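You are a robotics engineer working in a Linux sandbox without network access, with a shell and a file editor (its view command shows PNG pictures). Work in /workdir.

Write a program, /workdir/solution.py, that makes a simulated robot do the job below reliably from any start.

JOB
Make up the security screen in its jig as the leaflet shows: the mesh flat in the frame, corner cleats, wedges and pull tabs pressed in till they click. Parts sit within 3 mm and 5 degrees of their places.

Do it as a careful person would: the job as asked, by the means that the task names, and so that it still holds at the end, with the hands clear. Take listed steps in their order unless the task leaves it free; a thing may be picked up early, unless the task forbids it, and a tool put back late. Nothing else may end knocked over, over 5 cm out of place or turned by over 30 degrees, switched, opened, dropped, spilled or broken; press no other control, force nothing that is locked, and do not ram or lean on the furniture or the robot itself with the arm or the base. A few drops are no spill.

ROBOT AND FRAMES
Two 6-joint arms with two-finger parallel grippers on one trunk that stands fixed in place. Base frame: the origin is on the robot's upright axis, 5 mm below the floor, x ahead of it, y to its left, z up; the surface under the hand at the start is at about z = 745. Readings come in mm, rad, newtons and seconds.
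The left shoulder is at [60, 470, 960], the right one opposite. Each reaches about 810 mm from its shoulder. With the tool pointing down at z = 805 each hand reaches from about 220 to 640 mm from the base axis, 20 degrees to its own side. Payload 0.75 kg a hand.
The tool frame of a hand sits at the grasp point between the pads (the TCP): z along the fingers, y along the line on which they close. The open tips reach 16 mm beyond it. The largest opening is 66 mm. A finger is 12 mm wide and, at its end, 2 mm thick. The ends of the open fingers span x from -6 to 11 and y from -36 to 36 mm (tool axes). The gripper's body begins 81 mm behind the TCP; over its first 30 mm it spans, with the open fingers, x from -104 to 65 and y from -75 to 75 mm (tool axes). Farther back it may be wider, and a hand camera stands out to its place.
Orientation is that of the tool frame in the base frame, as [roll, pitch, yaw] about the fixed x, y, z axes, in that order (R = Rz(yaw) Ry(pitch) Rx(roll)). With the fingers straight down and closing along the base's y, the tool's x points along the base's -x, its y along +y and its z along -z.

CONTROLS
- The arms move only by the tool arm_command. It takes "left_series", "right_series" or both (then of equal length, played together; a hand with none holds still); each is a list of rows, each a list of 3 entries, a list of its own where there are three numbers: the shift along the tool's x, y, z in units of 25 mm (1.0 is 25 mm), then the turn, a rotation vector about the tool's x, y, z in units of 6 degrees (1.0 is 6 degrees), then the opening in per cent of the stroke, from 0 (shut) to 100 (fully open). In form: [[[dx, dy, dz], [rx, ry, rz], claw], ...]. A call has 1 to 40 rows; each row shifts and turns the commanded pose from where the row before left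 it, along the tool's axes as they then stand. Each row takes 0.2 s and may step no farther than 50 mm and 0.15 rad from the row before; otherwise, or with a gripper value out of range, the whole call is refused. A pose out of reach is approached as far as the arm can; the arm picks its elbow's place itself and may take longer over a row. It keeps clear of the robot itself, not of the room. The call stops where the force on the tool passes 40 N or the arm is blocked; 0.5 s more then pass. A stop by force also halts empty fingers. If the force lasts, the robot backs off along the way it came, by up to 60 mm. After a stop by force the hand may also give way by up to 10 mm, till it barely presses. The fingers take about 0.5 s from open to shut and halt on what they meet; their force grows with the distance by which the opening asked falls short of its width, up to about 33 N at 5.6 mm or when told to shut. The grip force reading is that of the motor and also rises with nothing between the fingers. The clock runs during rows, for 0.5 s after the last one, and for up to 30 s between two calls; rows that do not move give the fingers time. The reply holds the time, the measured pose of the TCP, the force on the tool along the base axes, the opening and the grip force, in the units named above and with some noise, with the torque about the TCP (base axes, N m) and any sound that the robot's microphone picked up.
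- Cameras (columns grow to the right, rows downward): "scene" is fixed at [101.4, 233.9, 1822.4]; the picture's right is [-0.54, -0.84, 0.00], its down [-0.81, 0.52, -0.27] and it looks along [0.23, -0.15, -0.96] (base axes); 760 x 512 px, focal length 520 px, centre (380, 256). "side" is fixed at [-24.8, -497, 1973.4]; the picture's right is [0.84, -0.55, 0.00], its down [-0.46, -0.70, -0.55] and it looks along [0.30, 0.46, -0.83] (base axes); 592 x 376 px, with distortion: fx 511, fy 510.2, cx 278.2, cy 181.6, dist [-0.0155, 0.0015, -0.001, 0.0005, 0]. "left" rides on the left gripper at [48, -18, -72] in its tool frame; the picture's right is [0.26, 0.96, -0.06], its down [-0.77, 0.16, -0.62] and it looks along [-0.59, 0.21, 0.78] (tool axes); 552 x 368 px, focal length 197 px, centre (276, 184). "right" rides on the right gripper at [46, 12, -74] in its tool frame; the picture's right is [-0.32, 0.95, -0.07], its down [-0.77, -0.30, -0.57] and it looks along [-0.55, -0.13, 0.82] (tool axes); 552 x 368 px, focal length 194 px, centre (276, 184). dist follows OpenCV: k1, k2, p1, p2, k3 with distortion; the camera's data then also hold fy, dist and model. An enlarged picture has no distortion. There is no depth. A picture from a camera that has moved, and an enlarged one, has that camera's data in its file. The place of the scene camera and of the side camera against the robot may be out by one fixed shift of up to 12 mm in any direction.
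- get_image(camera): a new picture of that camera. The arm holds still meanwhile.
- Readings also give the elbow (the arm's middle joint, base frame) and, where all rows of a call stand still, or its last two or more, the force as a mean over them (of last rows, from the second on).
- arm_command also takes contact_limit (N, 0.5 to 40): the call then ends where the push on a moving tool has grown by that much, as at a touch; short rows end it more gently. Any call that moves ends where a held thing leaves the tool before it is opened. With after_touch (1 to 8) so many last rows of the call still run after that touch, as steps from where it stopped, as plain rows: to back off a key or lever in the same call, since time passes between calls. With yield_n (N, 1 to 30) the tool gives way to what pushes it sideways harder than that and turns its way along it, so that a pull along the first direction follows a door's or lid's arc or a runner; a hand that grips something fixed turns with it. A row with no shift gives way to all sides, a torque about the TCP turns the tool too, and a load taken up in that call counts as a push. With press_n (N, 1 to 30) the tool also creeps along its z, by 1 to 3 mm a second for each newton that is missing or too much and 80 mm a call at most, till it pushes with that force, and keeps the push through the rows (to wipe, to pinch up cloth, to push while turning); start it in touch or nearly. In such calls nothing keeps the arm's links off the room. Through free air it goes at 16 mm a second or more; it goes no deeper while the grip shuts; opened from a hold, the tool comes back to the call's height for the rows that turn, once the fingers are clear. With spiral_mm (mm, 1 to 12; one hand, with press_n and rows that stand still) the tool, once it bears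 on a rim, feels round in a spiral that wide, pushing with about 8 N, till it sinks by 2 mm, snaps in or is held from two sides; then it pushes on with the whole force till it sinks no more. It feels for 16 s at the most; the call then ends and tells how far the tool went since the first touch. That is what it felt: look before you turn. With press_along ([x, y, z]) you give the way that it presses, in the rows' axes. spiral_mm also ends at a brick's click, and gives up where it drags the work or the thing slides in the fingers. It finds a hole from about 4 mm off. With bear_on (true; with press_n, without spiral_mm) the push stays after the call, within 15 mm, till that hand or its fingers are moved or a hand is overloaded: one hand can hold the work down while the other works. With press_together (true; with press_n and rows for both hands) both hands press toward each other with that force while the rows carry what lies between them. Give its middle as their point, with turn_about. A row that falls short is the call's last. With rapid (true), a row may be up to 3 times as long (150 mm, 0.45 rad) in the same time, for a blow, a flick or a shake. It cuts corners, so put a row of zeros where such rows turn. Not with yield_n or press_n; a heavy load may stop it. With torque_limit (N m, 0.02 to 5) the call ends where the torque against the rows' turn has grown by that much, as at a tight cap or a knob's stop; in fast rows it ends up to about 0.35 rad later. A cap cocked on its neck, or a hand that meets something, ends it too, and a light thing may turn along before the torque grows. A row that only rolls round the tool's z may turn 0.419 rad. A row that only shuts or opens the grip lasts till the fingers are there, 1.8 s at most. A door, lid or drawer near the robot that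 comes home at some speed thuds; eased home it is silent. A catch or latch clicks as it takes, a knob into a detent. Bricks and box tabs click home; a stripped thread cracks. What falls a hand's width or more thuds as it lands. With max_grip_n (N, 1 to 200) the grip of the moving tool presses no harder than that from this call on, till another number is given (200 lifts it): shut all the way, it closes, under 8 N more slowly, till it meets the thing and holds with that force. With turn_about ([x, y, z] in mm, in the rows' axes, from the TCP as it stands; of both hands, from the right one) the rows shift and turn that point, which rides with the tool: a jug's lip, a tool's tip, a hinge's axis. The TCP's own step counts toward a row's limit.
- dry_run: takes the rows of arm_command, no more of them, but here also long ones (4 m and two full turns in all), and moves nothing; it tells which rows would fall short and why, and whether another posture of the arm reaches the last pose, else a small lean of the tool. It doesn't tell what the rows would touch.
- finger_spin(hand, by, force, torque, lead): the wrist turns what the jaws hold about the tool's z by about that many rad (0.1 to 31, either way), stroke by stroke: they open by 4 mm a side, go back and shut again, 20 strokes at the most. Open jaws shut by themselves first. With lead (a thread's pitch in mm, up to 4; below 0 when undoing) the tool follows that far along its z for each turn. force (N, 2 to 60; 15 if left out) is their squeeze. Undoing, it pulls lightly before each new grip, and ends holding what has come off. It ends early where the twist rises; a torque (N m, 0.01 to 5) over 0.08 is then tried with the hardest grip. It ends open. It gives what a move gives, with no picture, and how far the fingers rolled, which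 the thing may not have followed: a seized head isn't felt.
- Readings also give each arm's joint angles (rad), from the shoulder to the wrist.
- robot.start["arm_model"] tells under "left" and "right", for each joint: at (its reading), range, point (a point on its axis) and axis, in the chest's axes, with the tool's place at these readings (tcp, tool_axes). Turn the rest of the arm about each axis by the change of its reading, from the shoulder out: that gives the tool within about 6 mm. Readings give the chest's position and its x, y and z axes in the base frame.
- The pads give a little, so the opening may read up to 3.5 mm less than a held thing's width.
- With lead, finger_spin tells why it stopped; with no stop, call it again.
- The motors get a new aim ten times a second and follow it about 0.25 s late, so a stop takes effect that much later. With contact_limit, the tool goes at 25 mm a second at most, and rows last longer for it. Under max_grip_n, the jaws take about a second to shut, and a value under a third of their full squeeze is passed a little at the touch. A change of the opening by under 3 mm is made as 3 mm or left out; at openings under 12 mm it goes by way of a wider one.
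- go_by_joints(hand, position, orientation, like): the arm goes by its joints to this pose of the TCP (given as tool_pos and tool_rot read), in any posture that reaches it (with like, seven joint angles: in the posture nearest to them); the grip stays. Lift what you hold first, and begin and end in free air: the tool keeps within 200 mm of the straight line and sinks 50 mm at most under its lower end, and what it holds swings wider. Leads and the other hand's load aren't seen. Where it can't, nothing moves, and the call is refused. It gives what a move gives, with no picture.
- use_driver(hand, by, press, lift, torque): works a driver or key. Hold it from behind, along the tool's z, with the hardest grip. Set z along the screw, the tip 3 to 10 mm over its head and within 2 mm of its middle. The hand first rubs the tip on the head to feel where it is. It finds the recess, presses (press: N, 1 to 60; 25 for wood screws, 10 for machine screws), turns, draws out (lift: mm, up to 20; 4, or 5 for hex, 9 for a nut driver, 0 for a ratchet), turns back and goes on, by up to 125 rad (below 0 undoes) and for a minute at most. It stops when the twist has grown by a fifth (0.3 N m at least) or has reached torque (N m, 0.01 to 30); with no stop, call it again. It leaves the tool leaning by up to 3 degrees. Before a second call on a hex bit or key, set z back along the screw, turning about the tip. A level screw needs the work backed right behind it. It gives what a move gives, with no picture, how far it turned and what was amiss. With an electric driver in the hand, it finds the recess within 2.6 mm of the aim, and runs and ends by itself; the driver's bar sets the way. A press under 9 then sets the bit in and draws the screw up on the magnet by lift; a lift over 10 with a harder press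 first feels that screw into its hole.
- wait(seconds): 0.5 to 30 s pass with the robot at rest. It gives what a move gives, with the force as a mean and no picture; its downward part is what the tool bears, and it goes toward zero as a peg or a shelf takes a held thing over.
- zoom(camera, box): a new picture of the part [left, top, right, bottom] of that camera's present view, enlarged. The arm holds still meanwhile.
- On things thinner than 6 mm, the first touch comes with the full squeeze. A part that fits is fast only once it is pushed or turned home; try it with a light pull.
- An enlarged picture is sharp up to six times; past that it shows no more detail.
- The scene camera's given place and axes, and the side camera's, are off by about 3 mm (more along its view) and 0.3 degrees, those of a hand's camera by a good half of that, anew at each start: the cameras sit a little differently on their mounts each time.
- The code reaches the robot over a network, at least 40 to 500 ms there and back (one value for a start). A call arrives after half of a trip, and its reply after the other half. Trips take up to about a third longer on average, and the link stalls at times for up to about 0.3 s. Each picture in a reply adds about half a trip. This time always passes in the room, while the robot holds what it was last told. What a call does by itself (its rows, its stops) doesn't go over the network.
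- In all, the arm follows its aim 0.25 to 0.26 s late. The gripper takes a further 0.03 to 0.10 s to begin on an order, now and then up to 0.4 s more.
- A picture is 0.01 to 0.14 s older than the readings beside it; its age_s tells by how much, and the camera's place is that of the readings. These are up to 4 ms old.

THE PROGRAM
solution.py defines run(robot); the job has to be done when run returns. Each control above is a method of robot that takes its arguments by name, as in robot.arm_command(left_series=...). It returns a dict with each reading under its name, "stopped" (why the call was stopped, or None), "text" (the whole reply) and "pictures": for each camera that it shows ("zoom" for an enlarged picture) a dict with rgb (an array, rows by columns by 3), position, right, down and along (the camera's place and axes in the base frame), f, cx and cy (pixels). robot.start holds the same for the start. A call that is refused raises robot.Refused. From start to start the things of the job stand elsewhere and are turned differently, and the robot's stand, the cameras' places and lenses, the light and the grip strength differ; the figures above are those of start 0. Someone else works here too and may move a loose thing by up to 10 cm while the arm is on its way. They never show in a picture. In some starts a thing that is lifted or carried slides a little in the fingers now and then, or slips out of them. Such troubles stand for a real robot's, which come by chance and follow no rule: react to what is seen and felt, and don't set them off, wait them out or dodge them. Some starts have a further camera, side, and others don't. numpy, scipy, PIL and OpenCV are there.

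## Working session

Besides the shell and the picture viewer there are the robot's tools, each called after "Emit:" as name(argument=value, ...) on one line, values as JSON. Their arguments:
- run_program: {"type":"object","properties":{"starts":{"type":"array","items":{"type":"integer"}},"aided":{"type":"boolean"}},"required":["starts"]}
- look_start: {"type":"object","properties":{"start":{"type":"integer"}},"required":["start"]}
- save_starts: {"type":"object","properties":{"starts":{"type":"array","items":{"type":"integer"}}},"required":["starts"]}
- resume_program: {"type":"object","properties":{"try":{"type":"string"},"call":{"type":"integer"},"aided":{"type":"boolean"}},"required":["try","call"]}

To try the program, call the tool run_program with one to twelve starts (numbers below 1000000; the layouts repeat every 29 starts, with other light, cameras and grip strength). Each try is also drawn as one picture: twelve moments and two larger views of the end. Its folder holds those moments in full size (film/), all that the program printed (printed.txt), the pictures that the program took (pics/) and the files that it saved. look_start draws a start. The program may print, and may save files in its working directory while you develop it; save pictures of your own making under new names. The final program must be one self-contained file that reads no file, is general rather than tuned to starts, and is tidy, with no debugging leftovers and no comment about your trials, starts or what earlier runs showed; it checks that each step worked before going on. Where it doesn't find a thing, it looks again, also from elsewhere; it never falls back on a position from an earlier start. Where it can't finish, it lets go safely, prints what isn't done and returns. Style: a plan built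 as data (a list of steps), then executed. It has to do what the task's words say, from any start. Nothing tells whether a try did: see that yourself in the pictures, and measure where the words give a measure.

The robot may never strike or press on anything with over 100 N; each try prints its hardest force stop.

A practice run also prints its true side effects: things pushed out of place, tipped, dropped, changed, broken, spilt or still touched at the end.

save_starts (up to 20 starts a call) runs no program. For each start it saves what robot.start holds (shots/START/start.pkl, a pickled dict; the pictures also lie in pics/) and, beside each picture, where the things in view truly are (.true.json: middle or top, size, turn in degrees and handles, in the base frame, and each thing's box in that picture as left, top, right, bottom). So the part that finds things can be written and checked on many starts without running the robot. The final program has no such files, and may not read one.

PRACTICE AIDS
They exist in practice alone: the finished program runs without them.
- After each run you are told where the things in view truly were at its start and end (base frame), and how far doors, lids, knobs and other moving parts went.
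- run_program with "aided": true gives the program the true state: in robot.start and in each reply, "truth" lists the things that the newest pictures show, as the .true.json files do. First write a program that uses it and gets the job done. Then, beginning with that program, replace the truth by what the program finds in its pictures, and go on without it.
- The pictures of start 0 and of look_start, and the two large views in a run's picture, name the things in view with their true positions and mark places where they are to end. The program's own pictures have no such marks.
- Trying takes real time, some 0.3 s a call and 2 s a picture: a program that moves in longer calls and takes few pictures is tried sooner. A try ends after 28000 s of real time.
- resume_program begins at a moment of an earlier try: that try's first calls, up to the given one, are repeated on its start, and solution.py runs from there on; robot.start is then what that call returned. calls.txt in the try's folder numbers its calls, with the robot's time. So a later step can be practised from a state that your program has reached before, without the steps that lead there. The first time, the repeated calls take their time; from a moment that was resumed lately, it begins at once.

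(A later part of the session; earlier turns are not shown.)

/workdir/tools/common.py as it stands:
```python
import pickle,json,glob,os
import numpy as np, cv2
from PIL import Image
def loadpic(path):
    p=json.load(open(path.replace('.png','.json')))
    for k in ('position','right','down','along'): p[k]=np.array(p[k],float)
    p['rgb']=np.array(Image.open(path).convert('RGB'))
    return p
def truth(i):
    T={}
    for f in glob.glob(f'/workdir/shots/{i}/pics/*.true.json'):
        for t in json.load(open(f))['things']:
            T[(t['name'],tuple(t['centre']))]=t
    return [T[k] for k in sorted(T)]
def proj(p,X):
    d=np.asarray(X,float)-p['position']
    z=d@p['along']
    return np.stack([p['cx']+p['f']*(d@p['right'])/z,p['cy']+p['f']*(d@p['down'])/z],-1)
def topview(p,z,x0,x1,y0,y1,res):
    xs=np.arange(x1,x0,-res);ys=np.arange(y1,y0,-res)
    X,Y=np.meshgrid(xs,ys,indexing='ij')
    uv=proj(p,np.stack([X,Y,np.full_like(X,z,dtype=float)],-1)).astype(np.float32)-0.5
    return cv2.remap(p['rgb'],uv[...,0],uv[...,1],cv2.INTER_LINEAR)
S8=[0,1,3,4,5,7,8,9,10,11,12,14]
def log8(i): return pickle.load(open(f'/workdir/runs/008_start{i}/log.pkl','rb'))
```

```bash
cd /workdir && cat src/c_match.py; cat dev/env.py
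```

```text
# ---------------------------------------------------------------- matching models to pictures

Edges = namedtuple('Edges', 'points normals contrast weight blur')
Match = namedtuple('Match', 'motion information score share count')


class View:
    """A picture with the pose of its camera (x right, y down, z along the view)."""

    def __init__(self, picture, pose=None):
        self.rgb = np.asarray(picture['rgb'], np.float32)
        self.focal = picture['f']
        self.centre = np.array([picture['cx'], picture['cy']]) - 0.5
        self.size = np.array(self.rgb.shape[1::-1])
        self.told = shift(np.array(picture['position'], float))
        u, _, v = np.linalg.svd(np.array([picture[axis] for axis in ('right', 'down', 'along')], float).T)
        self.told[:3, :3] = u @ v
        self.pose = self.told if pose is None else pose
        self.smooth = cv2.GaussianBlur(self.rgb, (0, 0), 0.6)

    def project(self, points):
        """Pixels and depths of the points."""
        local = (np.asarray(points, float) - self.pose[:3, 3]) @ self.pose[:3, :3]
        return self.centre + self.focal * local[..., :2] / np.maximum(local[..., 2:], 1e-3), local[..., 2]

    def rays(self, pixels):
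        """Directions through the pixels, each of unit depth."""
        flat = (np.asarray(pixels, float) - self.centre) / self.focal
        return flat @ self.pose[:3, :2].T + self.pose[:3, 2]

    def shows(self, pixels, margin=4):
        return ((pixels > margin) & (pixels < self.size - 1 - margin)).all(-1)

    def woven(self, point):
        """A copy in which wire mesh near the point shows as a plain dark sheet, and its shadow doesn't."""
        patch = np.ones([int(0.575 * WIRE_PITCH * self.focal / max(self.project(point)[1], 40)) * 2 + 3] * 2)
        tone = np.log(self.smooth.mean(2) + 20)
        weave = (cv2.morphologyEx(tone, cv2.MORPH_CLOSE, patch) - cv2.morphologyEx(tone, cv2.MORPH_OPEN, patch)) ** 2
        mesh = weave / (weave + (0.04 + 2 * np.sqrt(np.percentile(weave, 25))) ** 2)
        view = copy.copy(self)
        view.smooth = np.float32(np.dstack([130 - 80 * mesh] * 3))
        return view


def sample(image, pixels):
    pixels = pixels.astype(np.float32)
    return cv2.remap(image, pixels[..., 0], pixels[..., 1], cv2.INTER_LINEAR, borderMode=cv2.BORDER_REPLICATE)


def first_hits(view, pixels, bodies, floor):
    """Depth, point, normal and colour of what the models show at the pixels; the table is the backdrop."""
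    eye, rays = view.pose[:3, 3], view.rays(pixels)
    depth = (floor - eye[2]) / np.minimum(rays[:, 2], -1e-3)
    normals, colours = np.tile(Z, (len(rays), 1)), np.tile(np.array(GREY, float), (len(rays), 1))
    nearest = np.full(len(rays), np.inf)
    for shape, pose in bodies:
        hit, length, normal, colour = shape.cast(apply(inv(pose), eye), rays @ pose[:3, :3])
        nearer = length < nearest[hit]
        hit = hit[nearer]
        nearest[hit], normals[hit], colours[hit] = length[nearer], normal[nearer] @ pose[:3, :3].T, colour[nearer]
    return nearest, eye + rays * np.where(np.isfinite(nearest), nearest, depth)[:, None], normals, colours


def heights_under(points, bodies, floor):
    """The height of the topmost of the bodies at the place of each point."""
    eye = np.r_[np.mean(points, 0)[:2], 1e5]
    heights = np.full(len(points), float(floor))
    rays = np.c_[points[:, :2], heights] - eye
    for shape, pose in bodies:
        hit, length = shape.cast(apply(inv(pose), eye), rays @ pose[:3, :3])[:2]
        heights[hit] = np.maximum(heights[hit], eye[2] + length * rays[hit, 2])
    return heights


def drawings(view, pixels, bodies, floor):
    """The log colours of the models, lit from above.  Dark parts mirror that light more or less where they are level."""
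    _, spots, normals, colours = first_hits(view, pixels, bodies, floor)
    light = np.maximum(normals[:, 2], 0) * (heights_under(spots, bodies, floor) < spots[:, 2] + 1)
    dark, rounded = colours.max(1) < 100, (colours == DARK).all(1)
    shiny = dark & (light > 0.97)
    for shape, pose in bodies:
        shiny[rounded] &= np.abs(shape.distance(apply(inv(pose), spots[rounded] - 1.5 * Z)) + 0.5) > 0.51
    colours *= (0.4 + np.where(dark, 0.3, 0.6) * light ** 2)[:, None]
    return np.log([colours + sheen * shiny[:, None] + 20 for sheen in (5, 30, 60, 90)])


def likeness(view, body, others, floor, cast):
    """How much of the difference between the picture and a drawing of the others goes when the body is drawn in.

    cast is the log colour in which the camera sees the grey table.
    """
    def features(tones):
        tones = (tones - tones.mean((1, 2), keepdims=True)) @ (np.eye(3) - 0.17)
        return tones.reshape(len(tones), -1)

    def misfit(bodies):
        drawn = features(drawings(view, pixels, bodies, floor))
        return np.min([cdist(gain * drawn, seen, 'sqeuclidean') / (seen ** 2).sum(1) for gain in (0.55, 0.75, 1.0)])

    corners, depth = view.project(apply(body.pose, body.shape.corners))
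    millimetre = view.focal / max(depth.mean(), 40)
    rim = np.clip(corners[:, None] + 5 * millimetre * np.array(QUARTERS), -1e4, 1e4)
    area = cv2.fillConvexPoly(np.zeros(view.rgb.shape[:2], np.uint8), cv2.convexHull(np.int32(rim).reshape(-1, 2)), 1)
    pixels = np.random.default_rng(0).permutation(np.argwhere(area)[:, ::-1])[:2000]
    if len(pixels) < 100:
        return 0.0
    shifts = 0.4 * millimetre * (np.argwhere(np.ones((13, 13))) - 6)
    seen = features(sample(np.log(view.smooth + 20), pixels + shifts[:, None]) - cast)
    return 1 - misfit([body, *others]) / misfit(others)


def visible_edges(view, bodies, others, most=700):
    """Points on those edges of the bodies that should show in the view, with the contrast to expect."""
    eye, found = view.pose[:3, 3], []
    for shape, pose in bodies:
        points, tangents = apply(pose, shape.points), shape.tangents @ pose[:3, :3].T
        pixels, depth = view.project(points)
        run = view.project(points + Shape.SPACING * tangents)[0] - pixels
        rank = shape.rank / np.maximum(np.linalg.norm(run, axis=1), 1e-6)
        use = view.shows(pixels) & (depth > 20) & (rank < 0.3)
        found.append((points[use], tangents[use], pixels[use], depth[use], unit(run[use]), rank[use],
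                      shape.first[use] @ pose[:3, :3].T, shape.second[use] @ pose[:3, :3].T, shape.rounding[use]))
    found = [np.concatenate(column) for column in zip(*found)]
    facing = np.array([((eye - found[0]) * normals).sum(1) > 0 for normals in found[6:8]])
    use = np.flatnonzero(facing.any(0))
    use = use[np.argsort(found[5][use])[:3 * most]]
    points, tangents, pixels, depth, run, _, first, second, rounding = (column[use] for column in found)
    outline = ~facing.all(0)[use]
    across = run[:, ::-1] * (-1, 1)

    beside = np.vstack([pixels - 1.1 * across, pixels + 1.1 * across])
    hits = first_hits(view, beside, [*bodies, *others], points[:, 2].min(initial=eye[2]) - 1)
    depths, spots, normals, colours = (np.array(np.split(column, 2)) for column in hits)
    own = np.abs(((points - spots) * normals).sum(2)) < 0.1
    tones = np.log(colours * (0.65 + 0.35 * normals[..., 2:]) + 20)
    step = np.log((colours[1] + 20) / (colours[0] + 20))
    lighter = step.mean(1, keepdims=True)
    by_hue = (np.abs(lighter) < 0.2) & (np.ptp(step, axis=1, keepdims=True) > 0.35)
    contrast = np.where(by_hue, 1.5 * (step - lighter), tones[1] - tones[0])
    strength = np.linalg.norm(contrast, axis=1)
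    seen = (own | (depths > depth)).all(0) & ((strength > 0.02) | ~own.all(0) | (normals[0] != normals[1]).any(1))

    skin = unit(np.cross(points - eye, tangents))
    skin = np.where(outline[:, None], skin * np.sign((skin * (first + second)).sum(1))[:, None], unit(first + second))
    points = points + rounding[:, None] * (skin - first - second)
    blur = np.hypot(1, np.where(outline, 0.1, 0.6) * rounding * view.focal / depth)
    sure = (strength > 0.45) & (colours[0] != colours[1]).any(1)
    use = np.flatnonzero(seen)[:most]
    return Edges(points[use], across[use], (unit(contrast) * sure[:, None])[use],
                 np.where(sure, 1.0, np.clip(strength, 0.25, 0.6))[use], blur[use])


def edge_rates(view, edges, pivot):
    """How far each edge point moves across its edge, in pixels, for each component of a twist."""
    pixels, depth = view.project(edges.points)
    slope = np.c_[edges.normals * view.focal, -(edges.normals * (pixels - view.centre)).sum(1)] / depth[:, None]
    slope = slope @ view.pose[:3, :3].T
    return np.c_[slope, np.cross(edges.points - pivot, slope)]


def edge_evidence(steps, contrast, half):
    """How much the steps of log colour look like the expected edges, from 0 to 1."""
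    size = np.where(contrast.any(-1), np.maximum((steps * contrast).sum(-1), 0) / 2, np.linalg.norm(steps, axis=-1))
    return size ** 2 / (size ** 2 + half ** 2)


def edge_peaks(view, edges, reach, count):
    """The likeliest picture edges across each model edge: their offsets in pixels and their evidence."""
    offsets = np.arange(-reach - 2, reach + 2.01, 0.5)
    lines = view.project(edges.points)[0][:, None] + offsets[:, None] * edges.normals[:, None]
    along = edges.normals[:, None, ::-1] * (-1, 1)
    profile = sum(sample(view.smooth, lines + k * along) for k in (-2.4, -1.2, 0, 1.2, 2.4)) / 5
    slope = np.linalg.norm(profile[:, 4:-2] - profile[:, 2:-4], axis=2)
    before, here, after = slope[:, :-2], slope[:, 1:-1], slope[:, 2:]
    tones = np.log(profile + 20)
    evidence = edge_evidence(tones[:, 7:-1] - tones[:, 1:-7], edges.contrast[:, None], 0.12)
    evidence *= (here >= before) & (here > after)
    places = offsets[4:-4] + np.clip(0.25 * (before - after) / np.minimum(before - 2 * here + after, -1e-6), -1, 1)
    best = np.argsort(-evidence, axis=1)[:, :count]
    return np.take_along_axis(places, best, 1), np.take_along_axis(evidence, best, 1)


def draws(covariance, count):
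    """Twists spread by the covariance; the first is zero."""
    values, axes = np.linalg.eigh(covariance)
    noise = np.random.default_rng(count).standard_normal((count, 6))
    noise[0] = 0
    return noise * np.sqrt(np.maximum(values, 0)) @ axes.T


def distinct(twists, scores, rates, spacing, count):
    """The best twists that move the edges differently from each other."""
    metric, kept = rates.T @ rates / len(rates), []
    twists = twists[np.argsort(-scores)]
    while len(twists) and len(kept) < count:
        kept.append(twists[0])
        gaps = twists - twists[0]
        twists = twists[((gaps @ metric) * gaps).sum(1) > spacing ** 2]
    return kept


def rough_twists(view, edges, pivot, doubt, count):
    """Searches widely, on a blurred picture, for twists that lay the model's edges near edges."""
    rates = edge_rates(view, edges, pivot)
    edges = Edges(*(column[:220] for column in edges))
    tones = np.log(view.smooth + 20)
    stiffness = np.linalg.inv(doubt)

    def scores(twists, blur):
        image = cv2.GaussianBlur(tones, (0, 0), blur)
        turns = Rotation.from_rotvec(twists[:, 3:]).as_matrix()
        pixels = view.project((edges.points - pivot) @ turns.transpose(0, 2, 1) + (pivot + twists[:, None, :3]))[0]
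        steps = sample(image, pixels + 1.5 * blur * edges.normals) - sample(image, pixels - 1.5 * blur * edges.normals)
        fit = edge_evidence(steps, edges.contrast.astype(np.float32), 0.25) @ edges.weight / edges.weight.sum()
        return fit - 0.004 * ((twists @ stiffness) * twists).sum(1)

    twists = 1.2 * draws(doubt, 2500)
    for blur, keep in ((4.0, 24), (2.5, 16)):
        best = distinct(twists, scores(twists, blur), rates, 1.5 * blur, keep)
        local = np.linalg.inv(stiffness + rates.T @ rates / len(rates) / (0.6 * blur) ** 2)
        twists = (np.array(best)[:, None] + draws(local, 60)).reshape(-1, 6)
    return distinct(twists, scores(twists, 2.0), rates, 6.0, count)


def settle(rates, peaks, edges, stiffness, pull, twists, windows):
    """Moves each twist to where the model's edges lie on peaks; gives the best, its fit and information."""
    places, evidence = (column.astype(np.float32) for column in peaks)
    products = (rates[:, :, None] * rates[:, None]).reshape(-1, 36)
    for window in windows:
        width = (window * edges.blur).astype(np.float32)
        moved = (twists @ rates.T).astype(np.float32)
        bond = evidence / (1 + ((places - moved[..., None]) / width[:, None]) ** 2) ** 2
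        choice = bond.argmax(2)
        aims = places[np.arange(len(places)), choice]
        bond = np.take_along_axis(bond, choice[..., None], 2)[..., 0] * edges.weight
        weights = bond / width ** 2
        information = (weights @ products).reshape(-1, 6, 6)
        twists = np.linalg.solve(information + stiffness, ((weights * aims) @ rates + stiffness @ pull)[..., None])[..., 0]
    best = np.argmax(bond.sum(1) - 0.7 * (((twists - pull) @ stiffness) * (twists - pull)).sum(1))
    return twists[best], bond[best].sum(), information[best]


def match(sights, bodies, pivot, doubt):
    """The rigid motion of the bodies that fits the pictures best.

    sights are pairs of a view and the other bodies in it; doubt is the covariance of a twist about the pivot.
    """
    stiffness = np.linalg.inv(doubt)
    nothing = Match(np.eye(4), np.zeros((6, 6)), -np.inf, 0.0, 0.0)

    def refined(motion, reach, starts, windows):
        moved = [Body(shape, motion @ pose) for shape, pose in bodies]
        about = apply(motion, pivot)
        traced = [(view, visible_edges(view, moved, others)) for view, others in sights]
        traced = [(view, edges) for view, edges in traced if len(edges.points) > 5]
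        if not traced:
            return nothing
        rates = np.vstack([edge_rates(view, edges, about) for view, edges in traced])
        peaks = [np.vstack(column) for column in zip(*(edge_peaks(*pair, reach, 2 + reach // 4) for pair in traced))]
        edges = Edges(*(np.concatenate(column) for column in zip(*(edges for _, edges in traced))))
        local = np.linalg.inv(stiffness + rates.T @ rates / len(rates) / (reach / 5) ** 2)
        pull = -twist_between(np.eye(4), motion, pivot)
        twist, fit, information = settle(rates, peaks, edges, stiffness, pull, draws(local, starts), windows)
        total = edges.weight.sum()
        score = fit - 0.3 * total - 0.7 * (twist - pull) @ stiffness @ (twist - pull)
        return Match(twisted(motion, twist, about), information, score, fit / total, fit)

    view, others = sights[0]
    edges = visible_edges(view, bodies, others)
    if len(edges.points) <= 5:
        return nothing
    rates = edge_rates(view, edges, pivot)
    spread = np.sqrt(((rates @ doubt) * rates).sum(1).mean())
    twists = rough_twists(view, edges, pivot, doubt, 3) if spread > 4 else [np.zeros(6)]
    trials = [refined(twisted(np.eye(4), twist, pivot), 12, 40, (4, 3, 2.5, 2, 1.5, 1.5)) for twist in twists]
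    trials = [refined(trial.motion, 6, 8, (2.5, 2, 1.5, 1.5)) for trial in sorted(trials, key=lambda t: -t.score)[:2]]
    return refined(max(trials, key=lambda trial: trial.score).motion, 4, 1, (1.5, 1.3, 1.3, 1.3))


def best_guess(sights, shape, pivot, guesses):
    """Matches each guess of (pose, doubt, head start); gives the pose that fits best and the share of its edges."""
    trials = [(match(sights, [Body(shape, pose)], pivot, doubt), pose, start) for pose, doubt, start in guesses]
    found, pose, _ = max(trials, key=lambda trial: trial[0].score + trial[2])
    return found.motion @ pose, found.share


def match_weave(view, body):
    """The pose of a level wire mesh near the body's, and the share of it in which the period of its wires shows."""
    (shape, pose), fine, size = body, 6, 2560
    pitch, marks = WIRE_PITCH * shape.high[0] / MESH_LONG, np.arange(-65, 65, 1 / fine)
    grid, wave = np.dstack(np.meshgrid(pitch * marks, pitch * marks, 1.0, indexing='ij')), np.exp(2j * np.pi * marks)
    halves, crossings = shape.high[:2] / pitch, marks[::fine]

    def grain():
        tones = np.log(sample(view.rgb, view.project(apply(pose, grid))[0]) + 20)
        return tones - cv2.GaussianBlur(tones, (0, 0), 4)

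    def ripple(axis, middles=marks, breadth=3.3):
        """From 0 to 1, how clearly the wires that run along the axis show: along it, in strips with these middles."""
        strips = np.exp(-0.5 * ((marks - np.c_[middles]) / breadth) ** 2) / (2.5 * breadth * fine)
        energy = (np.abs(np.tensordot(grain(), strips * wave, (1 - axis, 1))) ** 2).sum(1)
        return energy / (energy + 0.022 ** 2)

    power = np.float32(np.fft.fftshift((np.abs(np.fft.fft2(grain(), (size, size), (0, 1))) ** 2).sum(2)))
    yaws = np.linspace(-45, 135, 9000, endpoint=False) * DEG
    rings = size / fine * np.linspace(0.97, 1.02, 25)[:, None, None] * np.c_[np.sin(yaws), np.cos(yaws)]
    ring = sample(power, size / 2 + rings).max(0).reshape(2, -1).sum(0)
    pose = pose @ turn(yaws[gaussian_filter1d(ring, 8).argmax()] * Z)
    # The middle of the mesh is at a crossing of two wires; the ends of the wires tell at which.
    pose = pose @ shift(*(np.angle(-ripple(axis).sum(1) @ wave) * pitch / (2 * np.pi) for axis in (0, 1)), 0)
    woven, window = np.minimum(ripple(0), ripple(1).T), [2 * round(fine * half) + 1 for half in halves]
    shares = np.array([cv2.blur(woven, window[::-way])[::fine, ::fine] for way in SIDES])
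    crosswise, *crossing = np.unravel_index(shares.argmax(), shares.shape)
    pose, near = pose @ shift(*(pitch * crossings[crossing]), 0) @ turn(crosswise * np.pi / 2 * Z), np.arange(-2, 3)
    ends = [(np.abs(marks - np.c_[near]) < halves[axis]) @ ripple(axis, [0], 0.4 * halves[1 - axis]) for axis in (0, 1)]
    return pose @ shift(*(pitch * near[sums.argmax()] for sums in ends), 0), shares.max()


def doubt_of(shifts, turns, axes=np.eye(3)):
    """The covariance of a twist from its deviations, in mm and degrees, along the given axes."""
    frame = np.kron(np.eye(2), axes[:3, :3])
    return frame @ np.diag(np.r_[np.ones(3) * shifts, np.ones(3) * turns * DEG] ** 2) @ frame.T


import sys,glob,pickle,time,os
os.environ.setdefault('OMP_NUM_THREADS','1');os.environ.setdefault('OPENBLAS_NUM_THREADS','1')
sys.path.insert(0,'/workdir/tools')
from common import loadpic,log8,S8,truth,Image
for f in sorted(glob.glob('/workdir/src/*.py')): exec(compile(open(f).read(),f,'exec'))
np.set_printoptions(linewidth=200,suppress=True,precision=2)
def overlay(view,bodies,others=(),g=0.7,im=None,col=(0,255,255)):
    if im is None: im=np.ascontiguousarray((255*(view.rgb/255.)**g).astype('uint8'))
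    e=visible_edges(view,bodies,list(others))
    if len(e.points)==0: return im
    pl,ev=edge_peaks(view,e,3,2); ok=((abs(pl)<1.2*e.blur[:,None])&(ev>.3)).any(1)
    for u,o in zip(view.project(e.points)[0],ok): cv2.circle(im,(int(u[0]*16),int(u[1]*16)),12,col if o else (255,0,0),-1,cv2.LINE_AA,4)
    return im
def sheet(ims,cols=3,w=480,out='/tmp/a.png'):
    h=int(w*ims[0].shape[0]/ims[0].shape[1]); ims=[cv2.resize(i,(w,h),interpolation=cv2.INTER_AREA) for i in ims]
    while len(ims)%cols: ims.append(ims[0]*0)
    Image.fromarray(np.vstack([np.hstack(ims[k:k+cols]) for k in range(0,len(ims),cols)])).save(out)
def label(im,t): cv2.putText(im,t,(4,16),0,.55,(0,0,0),3);cv2.putText(im,t,(4,16),0,.55,(255,255,0),1); return im
def readpose(s,h):
    T=shift(np.array(s[h+'_tool_pos'],float));T[:3,:3]=Rotation.from_euler('xyz',s[h+'_tool_rot']).as_matrix();return T
class FakeScene:
    def __init__(s,i):
        L=log8(i); s.L=L
        s.full=[l for l in L if l[0]=='pic' and l[2]=='full'][0]; s.truth=pickle.load(open('/workdir/dev/truth%d.pkl'%i,'rb')); s.full=s.full[4]
        T=[l[1]['rgb'].astype('f4') for l in L if l[0]=='tile']; F=cv2.resize(s.full['rgb'].astype('f4'),(2280,1536))
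        for k in range(9):
            r=F[k//3*512:][:512,k%3*760:][:,:760]; T[k]=T[k]*np.median((r+1)/(T[k]+1))
        s.big=np.vstack([np.hstack(T[k:k+3]) for k in(0,3,6)]); s.n=0
    def get_image(s,camera): return {'pictures':{'scene':s.full}}
    def zoom(s,camera,box):
        s.n+=1; l,t,r,b=box; k=760/(r-l); p=dict(s.full); p.update(f=p['f']*k,cx=(p['cx']-l)*k,cy=(p['cy']-t)*k)
        M=np.array([[3/k,0,3*l+1.5/k-.5],[0,3/k,3*t+1.5/k-.5]])
        p['rgb']=np.clip(cv2.warpAffine(s.big,M,(760,512),flags=cv2.WARP_INVERSE_MAP|cv2.INTER_CUBIC),0,255).astype('u1')
        return {'pictures':{'zoom':p}}
def loadbench(i):
    s,F,T=pickle.load(open('/workdir/dev/bench/bench%d.pkl'%i,'rb')); b=Bench(None); b.scale=s; b.kinds=part_kinds(s)
    b.fixtures.update({k:Body({'jig':Shape(jig_solids(),s),'leaflet':Shape(leaflet_solids()),'rest':Shape(rest_solids())}[k],v) for k,v in F.items() if k in('jig','leaflet','rest')})
    b.things=[Thing(b.kinds[n],p,doubt_of(1,1)) for n,p in T if abs(p[1,3])<590 or p[1,3]>0]; b.footprints=np.vstack([apply(p,s.corners) for s,p in [b.fixtures['jig']]+[t.body for t in b.things]]); return b
def topmap(b,extra=(),k=0.36):
    im=np.full((int(760*k),int(1400*k),3),235,'u1'); P=lambda p:np.c_[(700-p[:,1])*k,(900-p[:,0])*k].round().astype('i4')
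    for s in SHOULDERS.values():
        for r in (590,700): cv2.circle(im,tuple(int(v) for v in P(s[None])[0]),int(r*k),(150,150,255),1,cv2.LINE_AA)
    for shape,pose in sorted([*b.bodies(),*extra],key=lambda o:o.pose[2,3]):
        cv2.fillConvexPoly(im,cv2.convexHull(P(apply(pose,shape.corners))),[int(c*.85) for c in shape.colours[0]],cv2.LINE_AA)
    return im
def loadlog(r): return pickle.load(open('/workdir/runs/%s/log.pkl'%r,'rb'))
def logpic(L,n):
    c=[l for l in L if l[0]=='call' and l[1]==n][0]; p=dict(list(c[4]['pictures'].values())[0]); p['rgb']=cv2.imdecode(p['rgb'],1); return p
def picnums(L,a,b): return [l[1] for l in L if l[0]=='call' and a<=l[1]<=b and l[2] in('get_image','zoom') and isinstance(l[4],dict)]
def bright(p,g=.7): return np.ascontiguousarray((255*(p['rgb']/255.)**g).astype('u1'))
class Replay:
    def __init__(s,r):
        s.L=loadlog(r); s.S=[l[1] for l in s.L if l[0]=='shapes'][0]; s.cache={}; s.M=[]; n=0
        for l in s.L:
            if l[0]=='call': n=l[1]
            if l[0]=='match': s.M.append((n,l))
    def shape(s,k):
        if k not in s.cache: s.cache[k]=Shape([Solid(*x) for x in s.S[k][0]],s.S[k][1])
        return s.cache[k]
    def B(s,bs): return [Body(s.shape(k),p.astype(float)) for k,p in bs]
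    def args(s,l):
        sights,bodies,pivot,doubt=l[5]; out=[]
        for n,w,pose,o in sights:
            v=View(logpic(s.L,n),pose); out.append((v.woven(w[0]) if w else v,s.B(o)))
        return out,s.B(bodies),pivot,doubt
    def pick(s,who,a=0,b=1e9): return [(n,l) for n,l in s.M if a<=n<=b and re.search(who,l[1])]
    def draw(s,n,l,again=False,k=0,filt=False):
        sights,bodies,pivot,doubt=s.args(l)
        if again: m=match(sights,bodies,pivot,doubt); M,sh=m.motion,m.share
        else: M,sh=twisted(np.eye(4),l[4],pivot),l[2]
        v,o=sights[k]
        return label(overlay(v,[Body(b.shape,M@b.pose) for b in bodies],o,im=np.ascontiguousarray((v.smooth*1.5).clip(0,255).astype('u1')) if filt else None),'%d %s %.2f'%(n,l[1],sh))
class Dummy: pass
def state_at(r,n,L=None):
    """Fitter as saved at the last step end before call n."""
    L=L or loadlog(r); k=0; blob=None
    for l in L:
        if l[0]=='call': k=l[1]
        if l[0]=='state' and k<=n: blob=l[1]
    rb=Dummy(); rb.start=dict([l[1] for l in L if l[0]=='start'][0]); rb.start['pictures']={k:{**p,'rgb':cv2.imdecode(p['rgb'],1)} for k,p in rb.start['pictures'].items()}
    f=Fitter(rb); src=open('/workdir/dev/dbg.py').read(); exec(src[src.index('def load_state'):src.index('RESUME=')],globals()); load_state(f,blob); return f
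def scenes(L): return [l[1] for l in L if l[0]=='call' and l[2]=='get_image' and l[3]['camera']=='scene']
```

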